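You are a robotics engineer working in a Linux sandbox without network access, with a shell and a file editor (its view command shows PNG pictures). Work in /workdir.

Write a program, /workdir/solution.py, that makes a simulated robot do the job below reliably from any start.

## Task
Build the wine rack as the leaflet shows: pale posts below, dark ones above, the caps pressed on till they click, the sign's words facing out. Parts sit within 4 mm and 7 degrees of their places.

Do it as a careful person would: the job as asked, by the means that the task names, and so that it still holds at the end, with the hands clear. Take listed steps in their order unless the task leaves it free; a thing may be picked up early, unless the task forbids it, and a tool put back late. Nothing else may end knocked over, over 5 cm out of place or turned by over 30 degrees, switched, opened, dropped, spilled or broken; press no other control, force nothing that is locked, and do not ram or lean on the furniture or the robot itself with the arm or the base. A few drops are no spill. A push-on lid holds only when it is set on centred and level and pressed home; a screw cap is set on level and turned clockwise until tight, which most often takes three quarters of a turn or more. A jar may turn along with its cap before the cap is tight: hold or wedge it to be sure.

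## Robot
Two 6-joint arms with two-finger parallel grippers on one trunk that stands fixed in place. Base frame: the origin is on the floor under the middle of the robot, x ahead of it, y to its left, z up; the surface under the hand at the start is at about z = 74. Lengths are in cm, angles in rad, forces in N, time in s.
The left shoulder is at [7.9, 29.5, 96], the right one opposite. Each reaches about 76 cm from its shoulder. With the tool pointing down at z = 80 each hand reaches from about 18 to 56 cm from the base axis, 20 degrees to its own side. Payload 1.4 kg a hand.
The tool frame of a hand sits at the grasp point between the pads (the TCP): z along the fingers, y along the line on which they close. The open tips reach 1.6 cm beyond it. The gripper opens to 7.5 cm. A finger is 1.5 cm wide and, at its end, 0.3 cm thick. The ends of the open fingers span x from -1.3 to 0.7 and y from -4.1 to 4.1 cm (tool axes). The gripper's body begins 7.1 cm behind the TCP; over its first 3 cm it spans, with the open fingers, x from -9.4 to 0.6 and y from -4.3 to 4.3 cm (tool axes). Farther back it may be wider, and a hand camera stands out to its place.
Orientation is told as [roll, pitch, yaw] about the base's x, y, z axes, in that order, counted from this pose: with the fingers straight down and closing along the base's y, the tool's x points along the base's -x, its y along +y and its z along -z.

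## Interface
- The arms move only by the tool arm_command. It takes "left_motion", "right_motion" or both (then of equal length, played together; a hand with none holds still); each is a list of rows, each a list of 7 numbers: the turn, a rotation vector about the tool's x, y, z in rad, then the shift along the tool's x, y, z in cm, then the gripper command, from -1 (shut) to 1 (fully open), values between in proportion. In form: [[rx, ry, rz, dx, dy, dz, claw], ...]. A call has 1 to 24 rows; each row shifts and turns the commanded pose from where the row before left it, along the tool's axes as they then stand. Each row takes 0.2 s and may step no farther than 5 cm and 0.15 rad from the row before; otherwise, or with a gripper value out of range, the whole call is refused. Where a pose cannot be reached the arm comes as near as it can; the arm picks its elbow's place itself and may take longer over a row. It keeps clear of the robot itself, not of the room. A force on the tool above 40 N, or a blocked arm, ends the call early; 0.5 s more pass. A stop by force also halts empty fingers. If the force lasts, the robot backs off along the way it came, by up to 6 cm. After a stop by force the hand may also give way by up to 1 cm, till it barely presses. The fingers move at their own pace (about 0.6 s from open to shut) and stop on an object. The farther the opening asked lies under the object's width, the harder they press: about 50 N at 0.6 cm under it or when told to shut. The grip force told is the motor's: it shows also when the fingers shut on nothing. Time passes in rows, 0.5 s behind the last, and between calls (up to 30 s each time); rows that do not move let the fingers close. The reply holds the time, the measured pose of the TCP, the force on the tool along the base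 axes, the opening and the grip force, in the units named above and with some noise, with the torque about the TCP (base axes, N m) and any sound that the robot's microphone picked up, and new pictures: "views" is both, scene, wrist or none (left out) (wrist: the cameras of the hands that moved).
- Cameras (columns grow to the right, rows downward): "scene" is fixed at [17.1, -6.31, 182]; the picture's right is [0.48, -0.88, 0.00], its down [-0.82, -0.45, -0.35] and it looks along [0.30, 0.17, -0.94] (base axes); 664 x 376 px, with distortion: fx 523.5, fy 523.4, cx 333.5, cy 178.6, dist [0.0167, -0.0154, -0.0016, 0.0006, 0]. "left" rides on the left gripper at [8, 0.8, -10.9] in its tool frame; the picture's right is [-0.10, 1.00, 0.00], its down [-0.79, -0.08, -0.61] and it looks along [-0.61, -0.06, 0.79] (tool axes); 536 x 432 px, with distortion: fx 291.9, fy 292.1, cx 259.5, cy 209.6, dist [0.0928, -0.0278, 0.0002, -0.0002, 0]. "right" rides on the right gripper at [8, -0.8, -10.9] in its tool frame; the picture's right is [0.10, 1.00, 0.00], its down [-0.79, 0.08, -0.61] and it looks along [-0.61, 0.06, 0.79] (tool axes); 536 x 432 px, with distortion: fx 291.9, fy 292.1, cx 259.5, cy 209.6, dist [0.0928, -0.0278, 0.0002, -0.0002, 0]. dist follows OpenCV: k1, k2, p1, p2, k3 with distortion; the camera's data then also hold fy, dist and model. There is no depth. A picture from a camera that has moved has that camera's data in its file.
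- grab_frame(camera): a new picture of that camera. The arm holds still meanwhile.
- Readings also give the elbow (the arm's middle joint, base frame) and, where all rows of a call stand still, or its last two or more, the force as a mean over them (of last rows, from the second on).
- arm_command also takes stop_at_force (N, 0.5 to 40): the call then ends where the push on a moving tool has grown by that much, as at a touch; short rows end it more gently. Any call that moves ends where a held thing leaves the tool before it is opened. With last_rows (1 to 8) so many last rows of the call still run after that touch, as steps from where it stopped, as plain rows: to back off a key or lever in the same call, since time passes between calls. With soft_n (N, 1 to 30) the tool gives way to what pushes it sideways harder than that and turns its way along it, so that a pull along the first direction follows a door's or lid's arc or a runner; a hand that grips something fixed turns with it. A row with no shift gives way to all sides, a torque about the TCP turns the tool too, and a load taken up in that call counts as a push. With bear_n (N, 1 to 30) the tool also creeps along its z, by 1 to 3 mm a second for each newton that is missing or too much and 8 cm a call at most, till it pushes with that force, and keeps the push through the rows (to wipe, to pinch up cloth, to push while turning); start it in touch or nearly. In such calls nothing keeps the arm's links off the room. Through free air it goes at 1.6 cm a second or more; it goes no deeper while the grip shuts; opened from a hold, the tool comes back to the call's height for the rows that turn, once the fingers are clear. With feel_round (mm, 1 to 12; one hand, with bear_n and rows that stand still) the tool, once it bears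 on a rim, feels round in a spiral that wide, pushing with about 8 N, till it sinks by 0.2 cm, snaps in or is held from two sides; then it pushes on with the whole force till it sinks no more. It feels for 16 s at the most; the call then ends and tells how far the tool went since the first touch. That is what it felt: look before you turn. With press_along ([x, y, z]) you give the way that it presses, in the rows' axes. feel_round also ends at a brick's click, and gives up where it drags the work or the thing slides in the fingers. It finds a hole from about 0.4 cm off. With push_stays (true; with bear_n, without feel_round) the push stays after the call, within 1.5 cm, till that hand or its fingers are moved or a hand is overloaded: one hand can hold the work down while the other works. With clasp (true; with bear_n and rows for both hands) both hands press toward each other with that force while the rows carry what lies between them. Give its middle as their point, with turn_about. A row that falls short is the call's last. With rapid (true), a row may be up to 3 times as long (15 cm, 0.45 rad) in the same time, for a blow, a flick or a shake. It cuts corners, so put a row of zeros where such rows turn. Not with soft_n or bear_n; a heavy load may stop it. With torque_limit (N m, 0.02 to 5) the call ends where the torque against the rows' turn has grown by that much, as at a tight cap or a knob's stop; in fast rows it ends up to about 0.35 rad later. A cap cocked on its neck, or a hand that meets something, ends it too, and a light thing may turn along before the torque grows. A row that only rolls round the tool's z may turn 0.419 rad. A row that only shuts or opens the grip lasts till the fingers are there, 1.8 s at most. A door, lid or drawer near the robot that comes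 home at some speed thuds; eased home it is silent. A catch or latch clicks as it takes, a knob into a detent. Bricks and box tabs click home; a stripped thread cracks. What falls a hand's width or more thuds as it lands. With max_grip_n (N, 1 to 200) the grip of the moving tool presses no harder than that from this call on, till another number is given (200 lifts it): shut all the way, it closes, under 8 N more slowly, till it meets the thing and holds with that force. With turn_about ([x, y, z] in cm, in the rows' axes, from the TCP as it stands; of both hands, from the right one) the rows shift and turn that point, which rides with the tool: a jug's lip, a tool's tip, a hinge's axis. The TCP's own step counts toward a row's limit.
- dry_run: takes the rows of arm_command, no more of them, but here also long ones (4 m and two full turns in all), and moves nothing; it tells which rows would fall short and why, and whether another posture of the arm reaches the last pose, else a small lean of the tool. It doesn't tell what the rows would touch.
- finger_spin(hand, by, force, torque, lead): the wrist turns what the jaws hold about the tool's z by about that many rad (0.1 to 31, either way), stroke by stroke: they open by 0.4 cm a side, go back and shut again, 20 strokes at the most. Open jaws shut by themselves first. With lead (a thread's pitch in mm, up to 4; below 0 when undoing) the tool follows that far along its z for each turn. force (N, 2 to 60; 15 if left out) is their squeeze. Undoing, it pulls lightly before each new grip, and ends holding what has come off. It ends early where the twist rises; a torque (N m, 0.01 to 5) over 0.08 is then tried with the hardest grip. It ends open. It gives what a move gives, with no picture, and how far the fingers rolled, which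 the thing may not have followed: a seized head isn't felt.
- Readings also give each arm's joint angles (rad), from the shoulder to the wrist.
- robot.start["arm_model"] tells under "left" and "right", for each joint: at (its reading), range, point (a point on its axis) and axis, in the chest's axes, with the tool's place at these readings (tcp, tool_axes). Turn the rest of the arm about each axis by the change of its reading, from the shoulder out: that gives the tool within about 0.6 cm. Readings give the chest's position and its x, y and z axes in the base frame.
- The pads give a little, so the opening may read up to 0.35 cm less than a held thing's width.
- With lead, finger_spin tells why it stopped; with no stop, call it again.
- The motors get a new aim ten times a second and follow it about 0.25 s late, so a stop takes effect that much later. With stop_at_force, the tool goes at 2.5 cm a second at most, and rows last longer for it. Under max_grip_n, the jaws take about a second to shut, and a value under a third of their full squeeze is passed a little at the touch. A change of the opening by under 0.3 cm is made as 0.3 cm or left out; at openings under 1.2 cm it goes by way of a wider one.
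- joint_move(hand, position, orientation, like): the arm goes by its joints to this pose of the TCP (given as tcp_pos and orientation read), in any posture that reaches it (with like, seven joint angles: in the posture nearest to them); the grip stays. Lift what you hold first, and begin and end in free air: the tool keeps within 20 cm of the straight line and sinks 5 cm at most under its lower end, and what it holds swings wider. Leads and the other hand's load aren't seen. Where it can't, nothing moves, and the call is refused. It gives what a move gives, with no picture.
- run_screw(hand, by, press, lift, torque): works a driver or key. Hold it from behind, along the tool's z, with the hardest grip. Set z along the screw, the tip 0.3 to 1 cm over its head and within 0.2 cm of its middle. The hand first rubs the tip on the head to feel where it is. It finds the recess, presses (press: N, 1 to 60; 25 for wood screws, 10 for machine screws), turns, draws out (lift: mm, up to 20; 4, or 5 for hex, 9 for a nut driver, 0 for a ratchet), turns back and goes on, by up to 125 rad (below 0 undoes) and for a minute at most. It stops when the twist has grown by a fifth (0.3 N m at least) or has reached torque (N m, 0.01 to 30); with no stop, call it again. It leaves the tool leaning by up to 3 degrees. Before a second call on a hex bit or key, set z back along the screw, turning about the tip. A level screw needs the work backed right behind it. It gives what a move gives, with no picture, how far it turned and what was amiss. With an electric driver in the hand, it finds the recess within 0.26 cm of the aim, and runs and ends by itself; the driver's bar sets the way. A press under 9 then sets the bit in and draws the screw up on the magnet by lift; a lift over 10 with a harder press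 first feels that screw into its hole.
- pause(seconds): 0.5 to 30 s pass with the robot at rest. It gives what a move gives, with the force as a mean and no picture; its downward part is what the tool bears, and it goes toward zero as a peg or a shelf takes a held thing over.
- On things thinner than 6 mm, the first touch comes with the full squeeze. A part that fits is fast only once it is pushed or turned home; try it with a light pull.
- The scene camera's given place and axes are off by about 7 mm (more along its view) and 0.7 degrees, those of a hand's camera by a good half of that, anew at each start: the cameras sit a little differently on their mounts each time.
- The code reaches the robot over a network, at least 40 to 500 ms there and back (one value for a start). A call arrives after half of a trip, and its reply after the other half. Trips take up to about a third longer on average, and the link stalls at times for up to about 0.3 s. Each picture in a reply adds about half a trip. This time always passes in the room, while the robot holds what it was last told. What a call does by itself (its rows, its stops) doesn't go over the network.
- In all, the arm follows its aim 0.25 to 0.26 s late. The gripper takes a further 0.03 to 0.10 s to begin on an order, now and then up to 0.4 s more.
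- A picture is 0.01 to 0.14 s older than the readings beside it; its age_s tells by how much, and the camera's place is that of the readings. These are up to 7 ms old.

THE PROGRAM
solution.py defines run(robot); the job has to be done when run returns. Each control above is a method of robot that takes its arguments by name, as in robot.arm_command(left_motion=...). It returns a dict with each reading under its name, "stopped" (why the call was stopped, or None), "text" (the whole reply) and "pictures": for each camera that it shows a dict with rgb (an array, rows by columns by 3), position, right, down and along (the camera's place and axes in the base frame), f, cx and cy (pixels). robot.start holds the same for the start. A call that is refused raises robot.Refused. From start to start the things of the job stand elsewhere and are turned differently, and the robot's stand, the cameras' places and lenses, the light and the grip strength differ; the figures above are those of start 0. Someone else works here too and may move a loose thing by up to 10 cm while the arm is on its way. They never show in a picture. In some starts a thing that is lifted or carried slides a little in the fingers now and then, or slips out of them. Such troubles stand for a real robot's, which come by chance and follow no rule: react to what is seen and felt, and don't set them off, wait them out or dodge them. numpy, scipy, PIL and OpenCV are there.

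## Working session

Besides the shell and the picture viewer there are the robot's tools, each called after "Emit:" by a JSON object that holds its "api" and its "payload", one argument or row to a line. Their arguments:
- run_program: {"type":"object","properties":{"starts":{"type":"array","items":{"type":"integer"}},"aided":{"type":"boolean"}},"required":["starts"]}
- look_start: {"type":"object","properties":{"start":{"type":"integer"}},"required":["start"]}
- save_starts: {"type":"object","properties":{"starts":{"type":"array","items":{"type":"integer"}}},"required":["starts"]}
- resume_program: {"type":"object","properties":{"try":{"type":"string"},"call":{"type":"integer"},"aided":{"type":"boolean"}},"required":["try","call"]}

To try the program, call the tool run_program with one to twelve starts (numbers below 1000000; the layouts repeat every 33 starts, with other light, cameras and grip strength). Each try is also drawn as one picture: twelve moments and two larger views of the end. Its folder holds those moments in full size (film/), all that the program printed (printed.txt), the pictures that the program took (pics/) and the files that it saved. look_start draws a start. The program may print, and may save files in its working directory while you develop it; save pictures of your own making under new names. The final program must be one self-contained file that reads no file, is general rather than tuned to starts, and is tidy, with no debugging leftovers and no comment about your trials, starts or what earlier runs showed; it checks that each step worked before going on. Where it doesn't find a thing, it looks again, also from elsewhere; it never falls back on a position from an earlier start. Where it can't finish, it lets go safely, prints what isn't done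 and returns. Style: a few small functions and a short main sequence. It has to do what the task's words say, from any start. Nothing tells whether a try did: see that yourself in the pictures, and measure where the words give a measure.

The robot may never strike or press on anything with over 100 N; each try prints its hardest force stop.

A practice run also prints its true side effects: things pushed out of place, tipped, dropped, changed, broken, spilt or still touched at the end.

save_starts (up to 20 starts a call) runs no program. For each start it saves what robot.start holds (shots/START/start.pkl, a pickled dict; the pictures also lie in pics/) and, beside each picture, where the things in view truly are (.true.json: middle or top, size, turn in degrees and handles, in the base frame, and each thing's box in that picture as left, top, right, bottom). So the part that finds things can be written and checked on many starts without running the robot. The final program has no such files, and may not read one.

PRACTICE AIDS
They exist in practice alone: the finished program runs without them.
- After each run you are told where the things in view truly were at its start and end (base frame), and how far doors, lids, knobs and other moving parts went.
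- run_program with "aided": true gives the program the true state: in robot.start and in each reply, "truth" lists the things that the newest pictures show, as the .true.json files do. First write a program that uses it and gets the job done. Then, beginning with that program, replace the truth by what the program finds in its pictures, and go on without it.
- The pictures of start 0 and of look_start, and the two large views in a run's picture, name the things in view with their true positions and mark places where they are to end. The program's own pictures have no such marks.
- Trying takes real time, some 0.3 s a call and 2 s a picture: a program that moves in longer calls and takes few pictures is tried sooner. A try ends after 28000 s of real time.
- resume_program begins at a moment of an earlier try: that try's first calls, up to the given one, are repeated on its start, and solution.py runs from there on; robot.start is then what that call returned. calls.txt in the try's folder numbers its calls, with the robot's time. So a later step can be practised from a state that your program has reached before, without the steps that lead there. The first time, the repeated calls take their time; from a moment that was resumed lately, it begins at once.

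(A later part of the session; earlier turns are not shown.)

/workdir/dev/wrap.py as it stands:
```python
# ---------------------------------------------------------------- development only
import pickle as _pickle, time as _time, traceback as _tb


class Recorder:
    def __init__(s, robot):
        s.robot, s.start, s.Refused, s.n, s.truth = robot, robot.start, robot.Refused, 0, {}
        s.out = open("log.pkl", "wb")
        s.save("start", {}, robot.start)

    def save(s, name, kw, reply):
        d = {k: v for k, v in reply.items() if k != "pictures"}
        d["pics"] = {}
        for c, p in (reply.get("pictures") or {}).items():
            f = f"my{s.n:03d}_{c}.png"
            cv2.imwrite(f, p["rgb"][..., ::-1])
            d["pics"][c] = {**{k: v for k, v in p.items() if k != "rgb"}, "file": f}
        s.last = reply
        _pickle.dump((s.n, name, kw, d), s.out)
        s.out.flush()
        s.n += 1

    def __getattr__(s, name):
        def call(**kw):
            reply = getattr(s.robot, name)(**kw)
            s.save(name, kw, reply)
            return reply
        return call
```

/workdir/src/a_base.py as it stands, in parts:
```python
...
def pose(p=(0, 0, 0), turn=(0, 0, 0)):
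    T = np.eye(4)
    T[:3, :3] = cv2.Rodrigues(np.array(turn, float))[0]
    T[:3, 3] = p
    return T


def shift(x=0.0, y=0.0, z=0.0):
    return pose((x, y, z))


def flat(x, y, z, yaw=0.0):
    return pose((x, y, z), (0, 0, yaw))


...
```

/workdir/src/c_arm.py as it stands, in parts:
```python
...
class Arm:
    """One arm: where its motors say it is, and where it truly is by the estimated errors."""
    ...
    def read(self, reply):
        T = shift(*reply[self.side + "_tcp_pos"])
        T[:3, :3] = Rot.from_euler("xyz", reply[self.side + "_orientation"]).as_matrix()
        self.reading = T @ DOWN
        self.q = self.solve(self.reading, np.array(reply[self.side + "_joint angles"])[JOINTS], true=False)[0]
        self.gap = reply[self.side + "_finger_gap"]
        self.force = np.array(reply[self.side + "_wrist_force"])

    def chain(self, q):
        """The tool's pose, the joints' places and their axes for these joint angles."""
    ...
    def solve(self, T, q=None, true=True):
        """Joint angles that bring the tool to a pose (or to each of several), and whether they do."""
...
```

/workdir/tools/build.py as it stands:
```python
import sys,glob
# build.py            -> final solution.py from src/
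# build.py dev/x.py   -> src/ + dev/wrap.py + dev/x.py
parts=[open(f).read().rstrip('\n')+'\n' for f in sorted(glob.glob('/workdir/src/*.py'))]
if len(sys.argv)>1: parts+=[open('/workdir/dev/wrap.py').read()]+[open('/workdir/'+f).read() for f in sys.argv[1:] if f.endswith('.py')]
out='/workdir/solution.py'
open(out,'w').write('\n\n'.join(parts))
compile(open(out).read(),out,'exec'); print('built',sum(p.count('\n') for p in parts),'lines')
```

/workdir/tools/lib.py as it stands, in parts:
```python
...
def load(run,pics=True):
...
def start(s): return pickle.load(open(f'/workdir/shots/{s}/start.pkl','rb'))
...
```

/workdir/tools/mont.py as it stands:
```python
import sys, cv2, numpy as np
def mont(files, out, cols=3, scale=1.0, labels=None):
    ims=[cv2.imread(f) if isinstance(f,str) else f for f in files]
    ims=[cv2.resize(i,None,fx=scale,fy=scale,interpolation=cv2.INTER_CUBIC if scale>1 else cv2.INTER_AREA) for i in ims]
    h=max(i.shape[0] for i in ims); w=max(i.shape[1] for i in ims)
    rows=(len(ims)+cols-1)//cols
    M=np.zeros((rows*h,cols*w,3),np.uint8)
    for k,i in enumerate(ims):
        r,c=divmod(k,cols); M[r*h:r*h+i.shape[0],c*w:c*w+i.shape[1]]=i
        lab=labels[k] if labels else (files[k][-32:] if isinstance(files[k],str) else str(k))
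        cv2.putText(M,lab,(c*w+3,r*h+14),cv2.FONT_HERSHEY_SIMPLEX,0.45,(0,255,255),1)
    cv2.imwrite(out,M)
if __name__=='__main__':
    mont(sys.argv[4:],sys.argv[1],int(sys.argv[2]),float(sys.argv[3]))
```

View /workdir/start0/pics/000_scene.png

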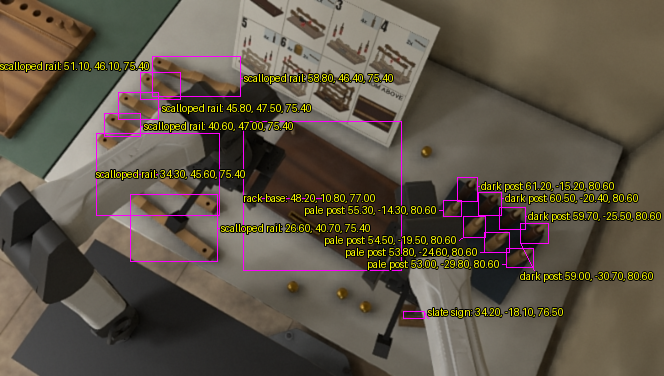

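```bash
cd /workdir && ls runs/005_start0 | head -20; sed -n 70,100p runs/005_start0/calls.txt | cut -c1-200; tail -20 runs/005_start0/printed.txt | cut -c1-250; cat tools/explib.py
```

```text
calls.txt
film
film.png
log.pkl
my000_left.png
my000_right.png
my000_scene.png
my003_right.png
my004_left.png
my005_right.png
my006_left.png
my007_right.png
my008_left.png
my009_right.png
my010_left.png
my011_left.png
my013_right.png
my079_left.png
my080_right.png
my083_scene.png
70 102.5 s arm_command
71 103.7 s arm_command
72 104.9 s arm_command
73 106.1 s arm_command
74 107.3 s arm_command
75 108.4 s arm_command
76 109.8 s arm_command
77 112.8 s arm_command
78 114.9 s arm_command
79 116.3 s arm_command
80 118.0 s arm_command
81 120.4 s arm_command
82 122.6 s arm_command
83 124.4 s arm_command
84 126.4 s arm_command
85 128.4 s arm_command
86 130.4 s arm_command
87 132.7 s arm_command
88 134.7 s arm_command
89 136.1 s arm_command
90 137.4 s arm_command
91 141.0 s arm_command
92 142.8 s arm_command
93 144.5 s arm_command
94 150.0 s arm_command
95 152.5 s arm_command
96 155.4 s arm_command
97 159.8 s arm_command
82 right cmd [42.3 -2.6 79. ] err [0.29 0.32 0.55] [ 0.5 -0.7 -0.6] None [-0.1, -0.8, 1.8] 0.77
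both None [ 1.93 -0.29  0.9 ] [1.87 0.39 0.59] [4.8, -0.4, 5.1] [5.0, 0.9, 2.8] [[48.2, 10.7, 77.0]]
both None [ 3.33 -0.47  0.82] [1.99 0.43 0.58] [5.8, -1.1, 4.8] [5.3, -0.4, 2.6] [[47.3, 10.5, 77.0]]
both None [ 3.53 -0.29  0.81] [1.88 0.59 0.58] [8.0, -0.6, 4.0] [3.5, 1.4, 1.9] [[45.7, 10.6, 77.0]]
both None [ 3.74 -0.28  0.81] [2.01 0.68 0.58] [5.1, 0.1, 4.6] [4.1, -0.4, 1.9] [[44.2, 10.7, 77.0]]
87 left cmd [37.9 25.5 78.6] err [ 0.68 -0.01  0.39] [-0.2 -1.7  0.3] None [0.3, 0.5, -0.2] 3.74
88 right cmd [35.5 -2.6 79. ] err [0.59 0.1  0.2 ] [ 0.3 -0.9 -0.2] None [0.6, 0.0, -0.1] 3.74
89 left cmd [37.9 25.5 86.6] err [-0.36  0.24 -0.5 ] [-0.   0.4  0.4] None [2.0, -0.9, -1.0] 3.74
90 right cmd [35.5 -2.6 87. ] err [-0.04 -0.23 -0.82] [-0.9  0.3 -0.1] None [-0.4, -0.9, -0.9] 3.74
91 left cmd [50. 46. 88.] err [-0.2  -0.19  0.14] [0.3 0.2 0.6] None [-2.3, -0.4, 0.1] 4.44
92 left cmd [55.8 46.4 81.2] err [-0.31  0.06  0.11] [0.  0.1 0.1] None [-3.5, 0.6, 0.5] 4.44
93 left cmd [58.8 46.2 76. ] err [-0.36  0.11  0.19] [-0.3  0.2 -0.2] None [-2.8, -0.2, 1.4] 4.44
94 left cmd [58.8 46.2 76. ] err [0.29 0.27 0.56] [ 0.3 -0.9 -0.1] None [-0.9, 0.9, 1.2] 0.0
{'name': 'scalloped rail', 'centre': [60.8, 46.9, 75.4], 'size': [31.2, 2.2, 2.8], 'yaw': -83.0, 'tilt': 0, 'foot_top_z': [74.0, 76.8]}
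95 left cmd [58.8 46.2 81. ] err [-0.29  0.09 -1.09] [-0.3  1.  -0.1] None [-0.7, 0.6, -0.6] 0.0
{'name': 'scalloped rail', 'centre': [60.8, 46.9, 75.4], 'size': [31.2, 2.2, 2.8], 'yaw': -83.0, 'tilt': 0, 'foot_top_z': [74.0, 76.8]}
96 left cmd [58.8 46.2 81. ] err [-0.27  0.09 -1.06] [-0.3  1.  -0.1] None [0.1, 0.1, -1.4] 0.0
{'name': 'scalloped rail', 'centre': [60.8, 46.9, 75.4], 'size': [31.2, 2.2, 2.8], 'yaw': -83.0, 'tilt': 0, 'foot_top_z': [74.0, 76.8]}
97 left cmd [45. 46. 84.] err [ 0.03 -0.42 -0.55] [-0.7  0.5  0.1] None [1.1, -0.2, -0.3] 0.0
[{'name': 'scalloped rail', 'centre': [26.6, 40.7, 75.4], 'size': [31.2, 2.2, 2.8], 'yaw': -97.0, 'tilt': 0, 'foot_top_z': [74.0, 76.8]}, {'name': 'scalloped rail', 'centre': [34.3, 45.6, 75.4], 'size': [31.2, 2.2, 2.8], 'yaw': -93.0, 'tilt': 0, 'foo
import numpy as np, pickle, cv2, time
from scipy.spatial.transform import Rotation as Rot
DOWN=np.diag([-1.,1,-1])
def ori(roll,pitch,yaw): return Rot.from_euler('xyz',[roll,pitch,yaw]).as_matrix()@DOWN
def aim(yaw,pitch): return ori(0,-np.radians(pitch),np.radians(yaw))
LOG=[]
def log(res,**kw):
    d={k:v for k,v in res.items() if k!='pictures'}; d.update(kw); d['pics']={}
    for c,p in (res.get('pictures') or {}).items():
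        f=f'my{len(LOG):03d}_{c}.png'; cv2.imwrite(f,p['rgb'][...,::-1]); d['pics'][c]={**{k:v for k,v in p.items() if k!='rgb'},'file':f}
    LOG.append(d); pickle.dump(LOG,open('log.pkl','wb'))
class Arm:
    def __init__(s,robot,h):
        s.r=robot; s.h=h; s.last=robot.start; s.g=1; s.m=robot.start['arm_model'][h]
        s.p,s.R=s.pose(); s.q=np.array(s.last[h+'_joint angles'])
    def fk(s,q):
        m=s.m; R=np.eye(3); t=np.array([0,0,96.]); pts=[];axs=[]
        for i in range(7):
            a=np.array(m['axis'][i],float); p=np.array(m['point'][i],float)
            pts.append(R@p+t); axs.append(R@a)
            if np.linalg.norm(a)<.5: continue
            Ri=Rot.from_rotvec(a/np.linalg.norm(a)*(q[i]-m['at'][i])).as_matrix()
            t=t+R@(p-Ri@p); R=R@Ri
        return R@np.array(m['tcp'])+t, R@np.array(m['tool_axes']).T, np.array(pts), np.array(axs)
    def ik(s,p,R,q):
        rg=np.array(s.m['range'])
        for it in range(60):
            pp,RR,pts,axs=s.fk(q)
            e=np.r_[p-pp,20*Rot.from_matrix(R@RR.T).as_rotvec()]
            if np.linalg.norm(e)<1e-3: break
            J=np.vstack([np.cross(axs,pp-pts).T,20*axs.T])
            dq=J.T@np.linalg.solve(J@J.T+1.0*np.eye(6),e)
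            q=np.clip(q+dq*min(1,0.4/np.abs(dq).max()),rg[:,0]*.99,rg[:,1]*.99)
        return q if np.linalg.norm(e)<.02 else None
    def pose(s): return np.array(s.last[s.h+'_tcp_pos']),ori(*s.last[s.h+'_orientation'])
    def go(s,p,R=None,views='none',step=4,g=None,hold=0,**kw):
        p=np.array(p,float); R=s.R if R is None else R
        q=s.ik(p,R,s.q)
        if q is None: print(s.h,'UNREACHABLE',p); return
        if g is not None: s.g=g
        rv=Rot.from_matrix(s.R.T@R).as_rotvec()
        n=int(max(1,np.ceil(np.linalg.norm(p-s.p)/step),np.ceil(np.linalg.norm(rv)/.12)))
        way=[(s.p+(p-s.p)*i/n,s.R@Rot.from_rotvec(rv*i/n).as_matrix()) for i in range(1,n+1)]
        if any(s.ik(a,B,s.q+(q-s.q)*(i+1)/n) is None for i,(a,B) in enumerate(way)):
            n=int(n*1.5)+1; way=[s.fk(s.q+(q-s.q)*i/n)[:2] for i in range(1,n)]+[(p,R)]
        rows=[];pc,Rc=s.p,s.R
        for a,B in way+way[-1:]*hold:
            rows.append([float(x) for x in [*Rot.from_matrix(Rc.T@B).as_rotvec(),*(Rc.T@(a-pc)),s.g]]); pc,Rc=a,B
        for i in range(0,len(rows),24):
            s.last=s.r.arm_command(**{s.h+'_motion':rows[i:i+24]},views=views if i+24>=len(rows) else 'none',**kw)
            if s.last['stopped']: break
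        s.p,s.R,s.q=p,R,q
        a,B=s.pose()
        print(len(LOG),s.h,'cmd',p.round(2),'err',(a-p).round(2),np.degrees(Rot.from_matrix(B@R.T).as_rotvec()).round(1),s.last['stopped'],s.last[s.h+'_wrist_force'],s.last[s.h+'_finger_gap'])
        log(s.last,hand=s.h,cmd_p=p,cmd_R=R,cmd_q=q)
        if s.last['stopped']: s.p,s.R=a,B; s.q=np.array(s.last[s.h+'_joint angles'])
        return s.last
```

```bash
cd /workdir && cat > dev/dragtest.py <<'EOF'
def run(robot):
    robot = Recorder(robot)
    print(robot.start.keys())
    L, R = arms = [Arm(s, robot.start) for s in ("left", "right")]
    mid = (L.reading[:3, 3] + R.reading[:3, 3]) / 2
    T0 = [a.reading.copy() for a in arms]
    for k in range(1, 9):
        f = k / 8
        M = flat(*(mid + [-8 * f, 0, 0]), np.radians(42) * f) @ shift(*-mid)
        rows = {}
        for arm, T in zip(arms, T0):
            W = T.copy(); W[:3, 3] = (M @ T)[:3, 3]
            q, ok = arm.solve(W, arm.aim)
            arm.opening = 0.0
            rows[arm.side + "_motion"] = arm.rows([q])[0]
            arm.aim = q
        n = max(map(len, rows.values())) + 1
        rows = {k: v + [[0] * 6 + [-1]] * (n - len(v)) for k, v in rows.items()}
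        reply = robot.arm_command(**rows)
        print(reply["stopped"], reply["left_tcp_pos"], reply["right_tcp_pos"], reply["left_wrist_force"], reply["right_wrist_force"])
    robot.arm_command(left_motion=[[0] * 6 + [0]] * 3 + [[0, 0, 0, 0, 0, -3, 0]] * 3, right_motion=[[0] * 6 + [0]] * 3 + [[0, 0, 0, 0, 0, -3, 0]] * 3)
EOF
python3 tools/build.py dev/dragtest.py
```

```text
built 746 lines
```

Emit:
{"api": "resume_program", "payload": {
  "try": "005_start0",
  "call": 82,
  "aided": true
}}

```text
start 0: the program ran to its end; ended at 136 s after 9 calls; force stops 0; side effects: none; picture: runs/009_start0/film.png
truly, at the start (base frame, cm): rack base middle [48.2, 10.8, 77.0], turned -95.0 degrees; scalloped rail middle [26.6, 40.7, 75.4], turned -97.0 degrees; scalloped rail middle [34.3, 45.6, 75.4], turned -93.0 degrees; scalloped rail middle [40.6, 47.0, 75.4], turned -88.0 degrees; scalloped rail middle [45.8, 47.5, 75.4], turned -90.0 degrees; scalloped rail middle [51.1, 46.1, 75.4], turned -95.0 degrees; scalloped rail middle [58.8, 46.4, 75.4], turned -84.0 degrees; dark post middle [61.2, -15.2, 80.6], turned -98.0 degrees; dark post middle [60.5, -20.4, 80.6], turned -98.0 degrees; dark post middle [59.7, -25.5, 80.6], turned -98.0 degrees; dark post middle [59.0, -30.7, 80.6], turned -98.0 degrees; pale post middle [55.3, -14.3, 80.6], turned -98.0 degrees; pale post middle [54.5, -19.5, 80.6], turned -98.0 degrees; pale post middle [53.8, -24.6, 80.6], turned -98.0 degrees; pale post middle [53.0, -29.8, 80.6], turned -98.0 degrees; slate sign middle [34.2, -18.1, 76.5], turned -65.0 degrees
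truly, at the end (base frame, cm): rack base middle [41.1, 12.2, 77.0], turned -66.0 degrees; scalloped rail middle [26.6, 40.7, 75.4], turned -97.0 degrees; scalloped rail middle [34.3, 45.6, 75.4], turned -93.0 degrees; scalloped rail middle [40.6, 47.0, 75.4], turned -88.0 degrees; scalloped rail middle [45.8, 47.5, 75.4], turned -90.0 degrees; scalloped rail middle [51.1, 46.1, 75.4], turned -95.0 degrees; scalloped rail middle [58.8, 46.4, 75.4], turned -84.0 degrees; dark post middle [61.2, -15.2, 80.6], turned -98.0 degrees; dark post middle [60.5, -20.4, 80.6], turned -98.0 degrees; dark post middle [59.7, -25.5, 80.6], turned -98.0 degrees; dark post middle [59.0, -30.7, 80.6], turned -98.0 degrees; pale post middle [55.3, -14.3, 80.6], turned -98.0 degrees; pale post middle [54.5, -19.5, 80.6], turned -98.0 degrees; pale post middle [53.8, -24.6, 80.6], turned -98.0 degrees; pale post middle [53.0, -29.8, 80.6], turned -98.0 degrees; brass cap middle [30.4, -7.4, 75.1], turned -3.0 degrees
dict_keys(['stopped', 'text', 'time', 'left_tcp_pos', 'left_orientation', 'left_wrist_force', 'left_mean force', 'left_moment', 'left_finger_gap', 'left_gripper_force', 'left_joint angles', 'left_elbow', 'right_tcp_pos', 'right_orientation', 'right_wrist_force', 'right_mean force', 'right_moment', 'right_finger_gap', 'right_gripper_force', 'right_joint angles', 'right_elbow', "right joints allow a turn about the tool's z of", 'chest position', 'chest axes', 'truth', 'pictures', 'arm_model'])
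None [44.82, 25.28, 79.48] [42.65, -2.38, 79.52] [5.3, -1.2, 3.1] [-2.2, -2.0, 0.4]
None [43.72, 25.25, 79.4] [42.71, -2.41, 79.53] [5.5, -0.4, 4.3] [-2.9, -1.6, 1.2]
None [41.81, 25.27, 79.41] [42.77, -2.39, 79.52] [6.8, -0.1, 1.4] [-4.4, -2.4, 0.9]
None [39.8, 25.12, 79.37] [42.77, -2.35, 79.52] [5.4, 2.1, 2.3] [-4.0, -1.9, 0.9]
None [37.53, 24.8, 79.35] [42.78, -2.25, 79.5] [4.2, 2.3, 2.7] [-3.6, -3.7, 1.3]
None [35.27, 24.33, 79.37] [42.8, -2.08, 79.49] [5.6, 4.7, 3.8] [-3.9, -3.9, 0.2]
None [33.15, 23.83, 79.35] [42.81, -1.92, 79.49] [4.8, 4.1, 3.2] [-3.0, -5.3, 1.4]
None [30.81, 23.11, 79.36] [42.84, -1.7, 79.47] [4.1, 5.3, 5.9] [-3.3, -6.1, 1.5]
```

```bash
cd /workdir && sed -i 's/np.radians(42) \* f/np.radians(62) * f/; s/\[-8 \* f, 0, 0\]/[-6 * f, 0, 0]/' dev/dragtest.py && python3 tools/build.py dev/dragtest.py
```

```text
built 746 lines
```

Emit:
{"api": "resume_program", "payload": {
  "try": "005_start0",
  "call": 82
}}

```text
start 0: the program ran to its end; ended at 136 s after 9 calls; force stops 0; side effects: none; picture: runs/010_start0/film.png
truly, at the start (base frame, cm): rack base middle [48.2, 10.8, 77.0], turned -95.0 degrees; scalloped rail middle [26.6, 40.7, 75.4], turned -97.0 degrees; scalloped rail middle [34.3, 45.6, 75.4], turned -93.0 degrees; scalloped rail middle [40.6, 47.0, 75.4], turned -88.0 degrees; scalloped rail middle [45.8, 47.5, 75.4], turned -90.0 degrees; scalloped rail middle [51.1, 46.1, 75.4], turned -95.0 degrees; scalloped rail middle [58.8, 46.4, 75.4], turned -84.0 degrees; dark post middle [61.2, -15.2, 80.6], turned -98.0 degrees; dark post middle [60.5, -20.4, 80.6], turned -98.0 degrees; dark post middle [59.7, -25.5, 80.6], turned -98.0 degrees; dark post middle [59.0, -30.7, 80.6], turned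 -98.0 degrees; pale post middle [55.3, -14.3, 80.6], turned -98.0 degrees; pale post middle [54.5, -19.5, 80.6], turned -98.0 degrees; pale post middle [53.8, -24.6, 80.6], turned -98.0 degrees; pale post middle [53.0, -29.8, 80.6], turned -98.0 degrees; slate sign middle [34.2, -18.1, 76.5], turned -65.0 degrees
truly, at the end (base frame, cm): rack base middle [41.1, 12.0, 77.0], turned -50.0 degrees; scalloped rail middle [26.6, 40.7, 75.4], turned -97.0 degrees; scalloped rail middle [34.3, 45.6, 75.4], turned -93.0 degrees; scalloped rail middle [40.6, 47.0, 75.4], turned -88.0 degrees; scalloped rail middle [45.8, 47.5, 75.4], turned -90.0 degrees; scalloped rail middle [51.1, 46.1, 75.4], turned -95.0 degrees; scalloped rail middle [58.8, 46.4, 75.4], turned -84.0 degrees; dark post middle [61.2, -15.2, 80.6], turned -98.0 degrees; dark post middle [60.5, -20.4, 80.6], turned -98.0 degrees; dark post middle [59.7, -25.5, 80.6], turned -98.0 degrees; dark post middle [59.0, -30.7, 80.6], turned -98.0 degrees; pale post middle [55.3, -14.3, 80.6], turned -98.0 degrees; pale post middle [54.5, -19.5, 80.6], turned -98.0 degrees; pale post middle [53.8, -24.6, 80.6], turned -98.0 degrees; pale post middle [53.0, -29.8, 80.6], turned -98.0 degrees; brass cap middle [30.4, -7.4, 75.1], turned -3.0 degrees
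dict_keys(['stopped', 'text', 'time', 'left_tcp_pos', 'left_orientation', 'left_wrist_force', 'left_mean force', 'left_moment', 'left_finger_gap', 'left_gripper_force', 'left_joint angles', 'left_elbow', 'right_tcp_pos', 'right_orientation', 'right_wrist_force', 'right_mean force', 'right_moment', 'right_finger_gap', 'right_gripper_force', 'right_joint angles', 'right_elbow', "right joints allow a turn about the tool's z of", 'chest position', 'chest axes', 'pictures', 'arm_model'])
None [44.78, 25.25, 79.47] [42.76, -2.48, 79.5] [5.7, -1.3, 3.6] [-3.8, -1.9, 0.7]
None [43.45, 25.2, 79.39] [42.98, -2.46, 79.49] [4.9, -0.5, 2.0] [-5.5, -1.9, 1.2]
None [40.67, 25.05, 79.39] [43.52, -2.49, 79.47] [6.0, 1.6, 2.3] [-6.0, -1.9, 1.6]
None [38.57, 24.64, 79.35] [43.96, -2.47, 79.44] [5.3, 3.2, 3.0] [-9.1, -4.6, 2.2]
None [35.87, 23.72, 79.37] [44.76, -2.36, 79.43] [5.7, 3.7, 3.3] [-6.7, -5.2, 2.2]
None [32.87, 22.66, 79.37] [45.96, -1.66, 79.41] [3.5, 5.1, 3.8] [-4.7, -8.0, 1.5]
None [30.48, 21.4, 79.36] [46.62, -1.12, 79.43] [4.1, 6.7, 6.1] [-3.9, -7.5, 3.1]
None [28.31, 19.94, 79.38] [46.85, -0.7, 79.49] [4.4, 6.8, 5.5] [4.7, -3.2, 6.2]
```

```bash
cd /workdir
cat > tools/stiff.py <<'EOF'
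import sys; sys.path.insert(0,'/workdir/tools')
from lib import *
s=start(0)
rows=[]
for run in ('003_start0','004_start0','005_start0'):
    try: L=pickle.load(open(f'/workdir/runs/{run}/log.pkl','rb'))
    except Exception as e: print(run,e); continue
    A={h:Arm(h,s) for h in ('left','right')}
    for d in L:
        if 'cmd_p' not in d or d.get('stopped'): continue
        a=A[d['hand']]; a.read(d)
        T=np.eye(4); T[:3,:3]=d['cmd_R']; T[:3,3]=d['cmd_p']
        qc,ok=a.solve(T,a.q,true=False)
        Tn,pl,ax=a.chain(a.q)
        J=np.c_[np.cross(ax,Tn[:3,3]-pl)/100,ax]
        w=np.r_[d.get(a.side+'_mean force',a.force),d[a.side+'_moment']]
        rows.append(np.r_[a.side=='left',qc-a.q,J@w])
R=np.array(rows); print(R.shape)
for side in (0,1):
    X=R[R[:,0]==side]
    for j in range(6):
        x,y=X[:,1+j],X[:,7+j]
        k=np.polyfit(x,y,1); print(side,j,'K',-k[0].round(1),'b',k[1].round(2),'res',np.std(y-np.polyval(k,x)).round(2),'lag deg',np.degrees(np.percentile(x,[2,25,50,75,98])).round(2))
L=load('010_start0')
A=[Arm(h,L[0]) for h in ('left','right')]; C=[a.reading.copy() for a in A]
for d in L[1:]:
    for i,a in enumerate(A):
        for r in d['kw'][a.side+'_motion']: C[i]=C[i]@pose(r[3:6],r[:3])
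        a.read(d); qc,ok=a.solve(C[i],a.q,true=False); Tn,pl,ax=a.chain(a.q)
        J=np.c_[np.cross(ax,Tn[:3,3]-pl)/100,ax]; w=np.r_[a.force,d[a.side+'_moment']]
        print(a.side[0],np.degrees(qc-a.q),J@w)
print(L[3]['text'])
EOF
python3 tools/stiff.py
```

```text
(126, 13)
0 0 K 4.8 b -0.03 res 0.23 lag deg [-0.52 -0.05  0.11  0.28  0.42]
0 1 K -16.3 b 0.11 res 0.43 lag deg [-1.48 -0.84  0.01  0.42  0.78]
0 2 K 53.4 b 0.48 res 0.78 lag deg [-0.85 -0.23  0.26  0.66  1.2 ]
0 3 K -23.6 b 0.27 res 0.69 lag deg [-1.09 -0.4  -0.1   0.3   0.73]
0 4 K -1.4 b 0.02 res 0.08 lag deg [-0.55 -0.4  -0.14  0.32  0.58]
0 5 K 4.9 b 0.0 res 0.08 lag deg [-0.88 -0.54 -0.11  0.51  0.78]
1 0 K 27.4 b -0.05 res 0.21 lag deg [-0.5  -0.22 -0.1   0.14  0.38]
1 1 K -4.0 b 0.06 res 0.33 lag deg [-1.21 -0.34  0.29  0.56  1.11]
1 2 K 47.6 b -0.03 res 0.54 lag deg [-1.11 -0.64 -0.19  0.15  0.61]
1 3 K -4.0 b 0.09 res 0.47 lag deg [-0.62 -0.21  0.04  0.4   0.86]
1 4 K -0.8 b 0.02 res 0.11 lag deg [-0.78 -0.54 -0.45 -0.16  0.53]
1 5 K 2.1 b 0.01 res 0.06 lag deg [-0.86 -0.32 -0.15  0.24  0.6 ]
l [ 0.25 -0.7   1.72  3.41 -0.07  0.28] [ 0.23 -2.15 -2.7  -1.19 -0.14  0.06]
r [-0.52  0.62 -1.27 -0.73 -0.04 -0.52] [ 0.29  0.26  1.09  0.9  -0.08  0.08]
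l [ 0.77 -0.57  1.47  6.53 -0.18  0.1 ] [-0.12 -1.48 -2.24 -1.14  0.09  0.08]
r [-0.87  0.59 -1.31 -2.66  0.27 -0.25] [ 0.8   0.27  1.39  1.25 -0.15  0.06]
l [ 1.18 -0.44  1.22  6.14 -0.55  0.56] [-0.87 -1.68 -2.67 -1.35  0.33 -0.04]
r [-0.79  0.56 -1.42 -4.24  0.23  0.23] [ 0.9   0.24  1.45  1.45 -0.23  0.11]
l [ 1.67 -0.62  1.42  6.6  -1.23  0.85] [-1.32 -1.86 -2.62 -1.28  0.22 -0.08]
r [-0.53  0.49 -1.56 -6.09  0.15  0.37] [ 0.79  0.56  2.37  2.39 -0.25  0.04]
l [ 1.73 -0.41  1.12  6.01 -1.75  0.53] [-1.43 -1.89 -2.73 -1.29  0.34 -0.12]
r [ 0.1   0.96 -2.64 -6.57 -0.07  0.71] [-0.16  0.44  1.91  2.16 -0.13 -0.01]
l [ 1.53 -0.14  0.61  4.68 -2.45  0.75] [-1.7  -1.58 -1.77 -0.7   0.42 -0.09]
r [ 0.68  1.2  -3.19 -6.2  -0.32  1.1 ] [-1.88  0.71  1.79  2.11  0.18 -0.14]
l [ 1.79 -0.27  0.67  3.66 -2.49  1.17] [-2.09 -2.23 -2.22 -0.79  0.59 -0.12]
r [ 1.39  3.15 -6.75 -3.88 -0.13  1.86] [-1.93 -0.35  0.97  1.8   0.07 -0.13]
l [ 1.79 -0.42  0.83  2.5  -2.82  1.21] [-1.96 -1.72 -1.72 -0.47  0.66 -0.25]
r [ 1.97  2.59 -5.04 -4.39 -0.64  2.14] [-2.6  -3.1  -1.65 -0.11  0.32 -0.28]
l [ 0.28 -1.61 -1.51  1.22 -0.6   0.1 ] [ 0.18  0.34  0.36 -0.07 -0.12  0.04]
r [-0.03  1.41 -6.27  3.02 -0.19  0.86] [-0.36 -0.97 -0.99 -0.9   0.12 -0.02]
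time: 126.8
left_tcp_pos: [40.67, 25.05, 79.39]
left_orientation: [-0.014, -0.138, 0.012]
left_wrist_force: [6.0, 1.6, 2.3]
left_moment: [-0.05, 0.04, 0.02]
left_finger_gap: 0.73
left_gripper_force: 50.0
left_joint angles: [0.127, 0.541, 0.0, 1.899, 0.564, 1.576, 0.138]
left_elbow: [21.5, 28.0, 118.61]
right_tcp_pos: [43.52, -2.49, 79.47]
right_orientation: [0.002, -0.101, 0.618]
right_wrist_force: [-6.0, -1.9, 1.6]
right_moment: [-0.06, -0.09, -0.04]
right_finger_gap: 0.77
right_gripper_force: 50.3
right_joint angles: [0.632, 0.993, 0.0, 1.082, 0.965, 1.571, 0.014]
right_elbow: [25.48, -15.79, 110.4]
left joints allow a turn about the tool's z of: [2.269, -1.92]
right joints allow a turn about the tool's z of: [2.094, -2.094]
chest position: [0.0, 0.01, 96.0]
chest axes: [[1.0, 0.0, 0.0], [0.0, 1.0, 0.0], [0.0, 0.0, 1.0]]
```

```bash
cd /workdir && python3 - <<'EOF'
import sys; sys.path.insert(0,'tools')
from lib import *
s=start(0)
for h in ('left','right'):
    a=Arm(h,s); print(h,a.range.T,a.rest,'\n',a.axes.T,'\n',a.pivots.T, a.tool[:3,3])
import glob,json
rows=[]
for k in range(33):
    seen={}
    for f in glob.glob(f'shots/{k}/pics/*.true.json'):
        d=json.load(open(f))
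        for t in (d if isinstance(d,list) else d.get('things',d)):
            if 'centre' in t: seen[(t['name'],tuple(np.round(t['centre'][:2])))]=t
    b=[t for t in seen.values() if t['name']=='rack base']; r=sorted([t for t in seen.values() if 'rail' in t['name']],key=lambda t:t['centre'][0]); sg=[t for t in seen.values() if 'sign' in t['name']]
    f=lambda t:'(%.0f,%.0f,%.0f)'%(*t['centre'][:2],t['yaw'])
    print(k,'B',*map(f,b),'S',*map(f,sg),'R',*map(f,r))
EOF
```

```text
left [[-2.58 -1.54  0.03 -1.54  0.03 -2.06]
 [ 3.02  2.06  3.05  1.54  3.11  2.06]] [0.27 0.22 1.55 1.38 1.58 0.27] 
 [[ 0.    0.27  0.27  0.27  0.96 -0.  ]
 [ 0.    0.96  0.96  0.96 -0.27 -0.01]
 [-1.    0.    0.    0.   -0.    1.  ]] 
 [[  6.     7.93  13.44  37.71  41.51  37.71]
 [ 30.01  29.47  27.94  21.17  20.12  21.21]
 [ 91.91  96.   121.77 122.95 115.55 112.02]] [33.33 21.33 98.91]
right [[-2.58 -1.54  0.03 -1.54  0.03 -2.06]
 [ 3.02  2.06  3.05  1.54  3.11  2.06]] [0.57 0.32 1.53 1.29 1.58 0.56] 
 [[ 0.   -0.54 -0.54 -0.54 -0.84  0.01]
 [ 0.    0.84  0.84  0.84 -0.54 -0.  ]
 [ 1.    0.    0.    0.   -0.   -1.  ]] 
 [[  6.     7.68  14.64  35.86  39.21  35.91]
 [-29.99 -28.91 -24.45 -10.85  -8.7  -10.84]
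 [ 91.91  96.   121.07 120.1  112.72 109.17]] [ 31.6  -10.91  96.04]
0 B (48,11,-95) S (34,-18,-65) R (27,41,-97) (34,46,-93) (41,47,-88) (46,48,-90) (51,46,-95) (59,46,-84)
1 B (47,12,-78) S (37,-24,-68) R (28,52,-82) (36,48,-91) (40,49,-90) (46,48,-90) (50,48,-88) (64,52,-129)
2 B (42,12,85) S (29,-12,-73) R (24,32,83) (30,47,-88) (36,50,-91) (42,47,-90) (46,48,-90) (51,48,-91)
3 B (49,3,172) S (37,-22,-79) R (33,32,-97) (40,34,-90) (46,35,-91) (51,39,-92) (56,36,-91) (64,46,-102)
4 B (35,13,-90) S (23,-13,-72) R (23,48,-94) (30,47,-86) (36,47,-87) (41,47,-90) (48,48,-89) (55,46,-93)
5 B (35,5,-97) S (28,-29,-90) R (24,41,-94) (29,44,-90) (34,44,87) (40,43,-92) (46,45,-92) (54,22,-80)
6 B (46,6,-69) S (34,-21,-94) R (26,45,-94) (33,45,-82) (40,42,-90) (44,47,-91) (51,43,-86) (57,43,-91)
7 B (47,-2,-88) S (37,-40,-101) R (33,30,-87) (38,34,-91) (42,35,-89) (47,32,-86) (55,32,-85) (63,28,-87)
8 B (41,7,-69) S (31,-24,-95) R (26,44,-96) (33,42,-91) (39,42,-97) (47,42,-91) (51,42,-90) (64,50,-91)
9 B (41,3,-171) S (35,-27,-94) R (26,36,-84) (33,43,-90) (39,39,-89) (47,41,-92) (52,40,-88) (58,41,-95)
10 B (39,9,-90) S (27,-28,-73) R (25,30,-88) (30,43,-89) (36,43,-93) (41,42,-90) (45,44,-87) (54,44,-89)
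11 B (47,10,85) S (32,-16,-90) R (27,34,-105) (36,49,-88) (41,48,-94) (46,45,-92) (52,50,-89) (58,49,-88)
12 B (37,-6,-179) S (27,-30,-112) R (24,38,-92) (35,12,-178) (38,35,-82) (48,37,-88) (56,31,-90) (62,41,96)
13 B (37,12,159) S (28,-19,-90) R (23,46,-92) (29,49,-92) (36,55,83) (46,48,96) (54,48,-90) (59,50,88)
14 B (42,-3,-88) S (33,-33,-80) R (32,34,-95) (40,31,-90) (46,34,-90) (52,34,-90) (56,34,-92) (63,32,-87)
15 B (46,4,15) S (32,-24,-86) R (29,40,-86) (35,41,-91) (41,44,-94) (46,48,-90) (51,38,-88) (56,44,-90)
16 B (44,8,-86) S (30,-22,-118) R (28,42,-79) (35,42,-90) (40,44,-95) (46,42,-90) (51,44,-90) (56,43,-91)
17 B (37,5,168) S (24,-25,-81) R (28,47,-91) (36,41,-92) (42,41,-89) (47,43,-92) (52,42,-90) (56,40,-89)
18 B (47,5,-91) S (31,-27,-111) R (27,44,-88) (35,39,-93) (40,42,-90) (47,41,-81) (54,44,90) (62,26,-91)
19 B (38,11,-83) S (26,-24,-101) R (22,61,99) (29,47,-90) (35,49,-87) (40,46,-90) (46,47,-90) (56,34,93)
20 B (40,12,167) S (24,-20,-114) R (21,45,-92) (30,50,-90) (35,46,-91) (41,49,97) (52,50,-91) (57,49,90)
21 B (48,-1,-91) S (35,-32,-92) R (28,35,-95) (35,37,-84) (41,38,-88) (46,36,-91) (53,33,-83) (61,33,93)
22 B (45,1,176) S (31,-23,-93) R (25,14,-92) (33,37,-99) (40,38,-90) (47,32,-91) (51,35,-90) (59,31,93)
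23 B (52,2,78) S (34,-32,-81) R (31,43,91) (36,38,-88) (43,39,-85) (49,39,-89) (56,40,-95) (61,40,-89)
24 B (36,3,179) S (30,-28,-74) R (23,40,-85) (30,40,-89) (36,35,-88) (42,38,-91) (46,38,-90) (53,33,-82)
25 B (39,7,-90) S (23,-27,-100) R (21,18,101) (29,42,-87) (36,44,-93) (42,42,-88) (48,40,-90) (55,28,-91)
26 B (48,4,-88) S (36,-32,-98) R (35,28,90) (40,38,-90) (44,39,-90) (49,47,90) (55,39,-88) (64,27,92)
27 B (44,6,161) S (32,-20,-100) R (28,45,-93) (34,44,-93) (40,42,-92) (47,40,-91) (52,38,-90) (59,39,-90)
28 B (40,12,-86) S (38,-19,-109) R (27,48,103) (35,48,-90) (40,49,-90) (45,50,-90) (50,50,85) (60,36,-80)
29 B (41,9,-26) S (30,-16,-113) R (30,45,-91) (35,42,-90) (41,46,85) (46,42,-90) (51,45,-88) (59,43,-80)
30 B (43,-2,-176) S (30,-35,-92) R (28,32,-99) (35,32,-90) (40,28,84) (46,32,-90) (50,34,-87) (59,31,-90)
31 B (38,12,-174) S (23,-15,-72) R (23,48,-99) (31,41,-91) (36,47,-92) (41,48,-90) (47,43,-97) (56,45,91)
32 B (32,12,-100) S (24,-12,-86) R (25,48,-89) (31,49,-91) (36,51,92) (41,48,-90) (46,48,-89) (57,45,94)
```

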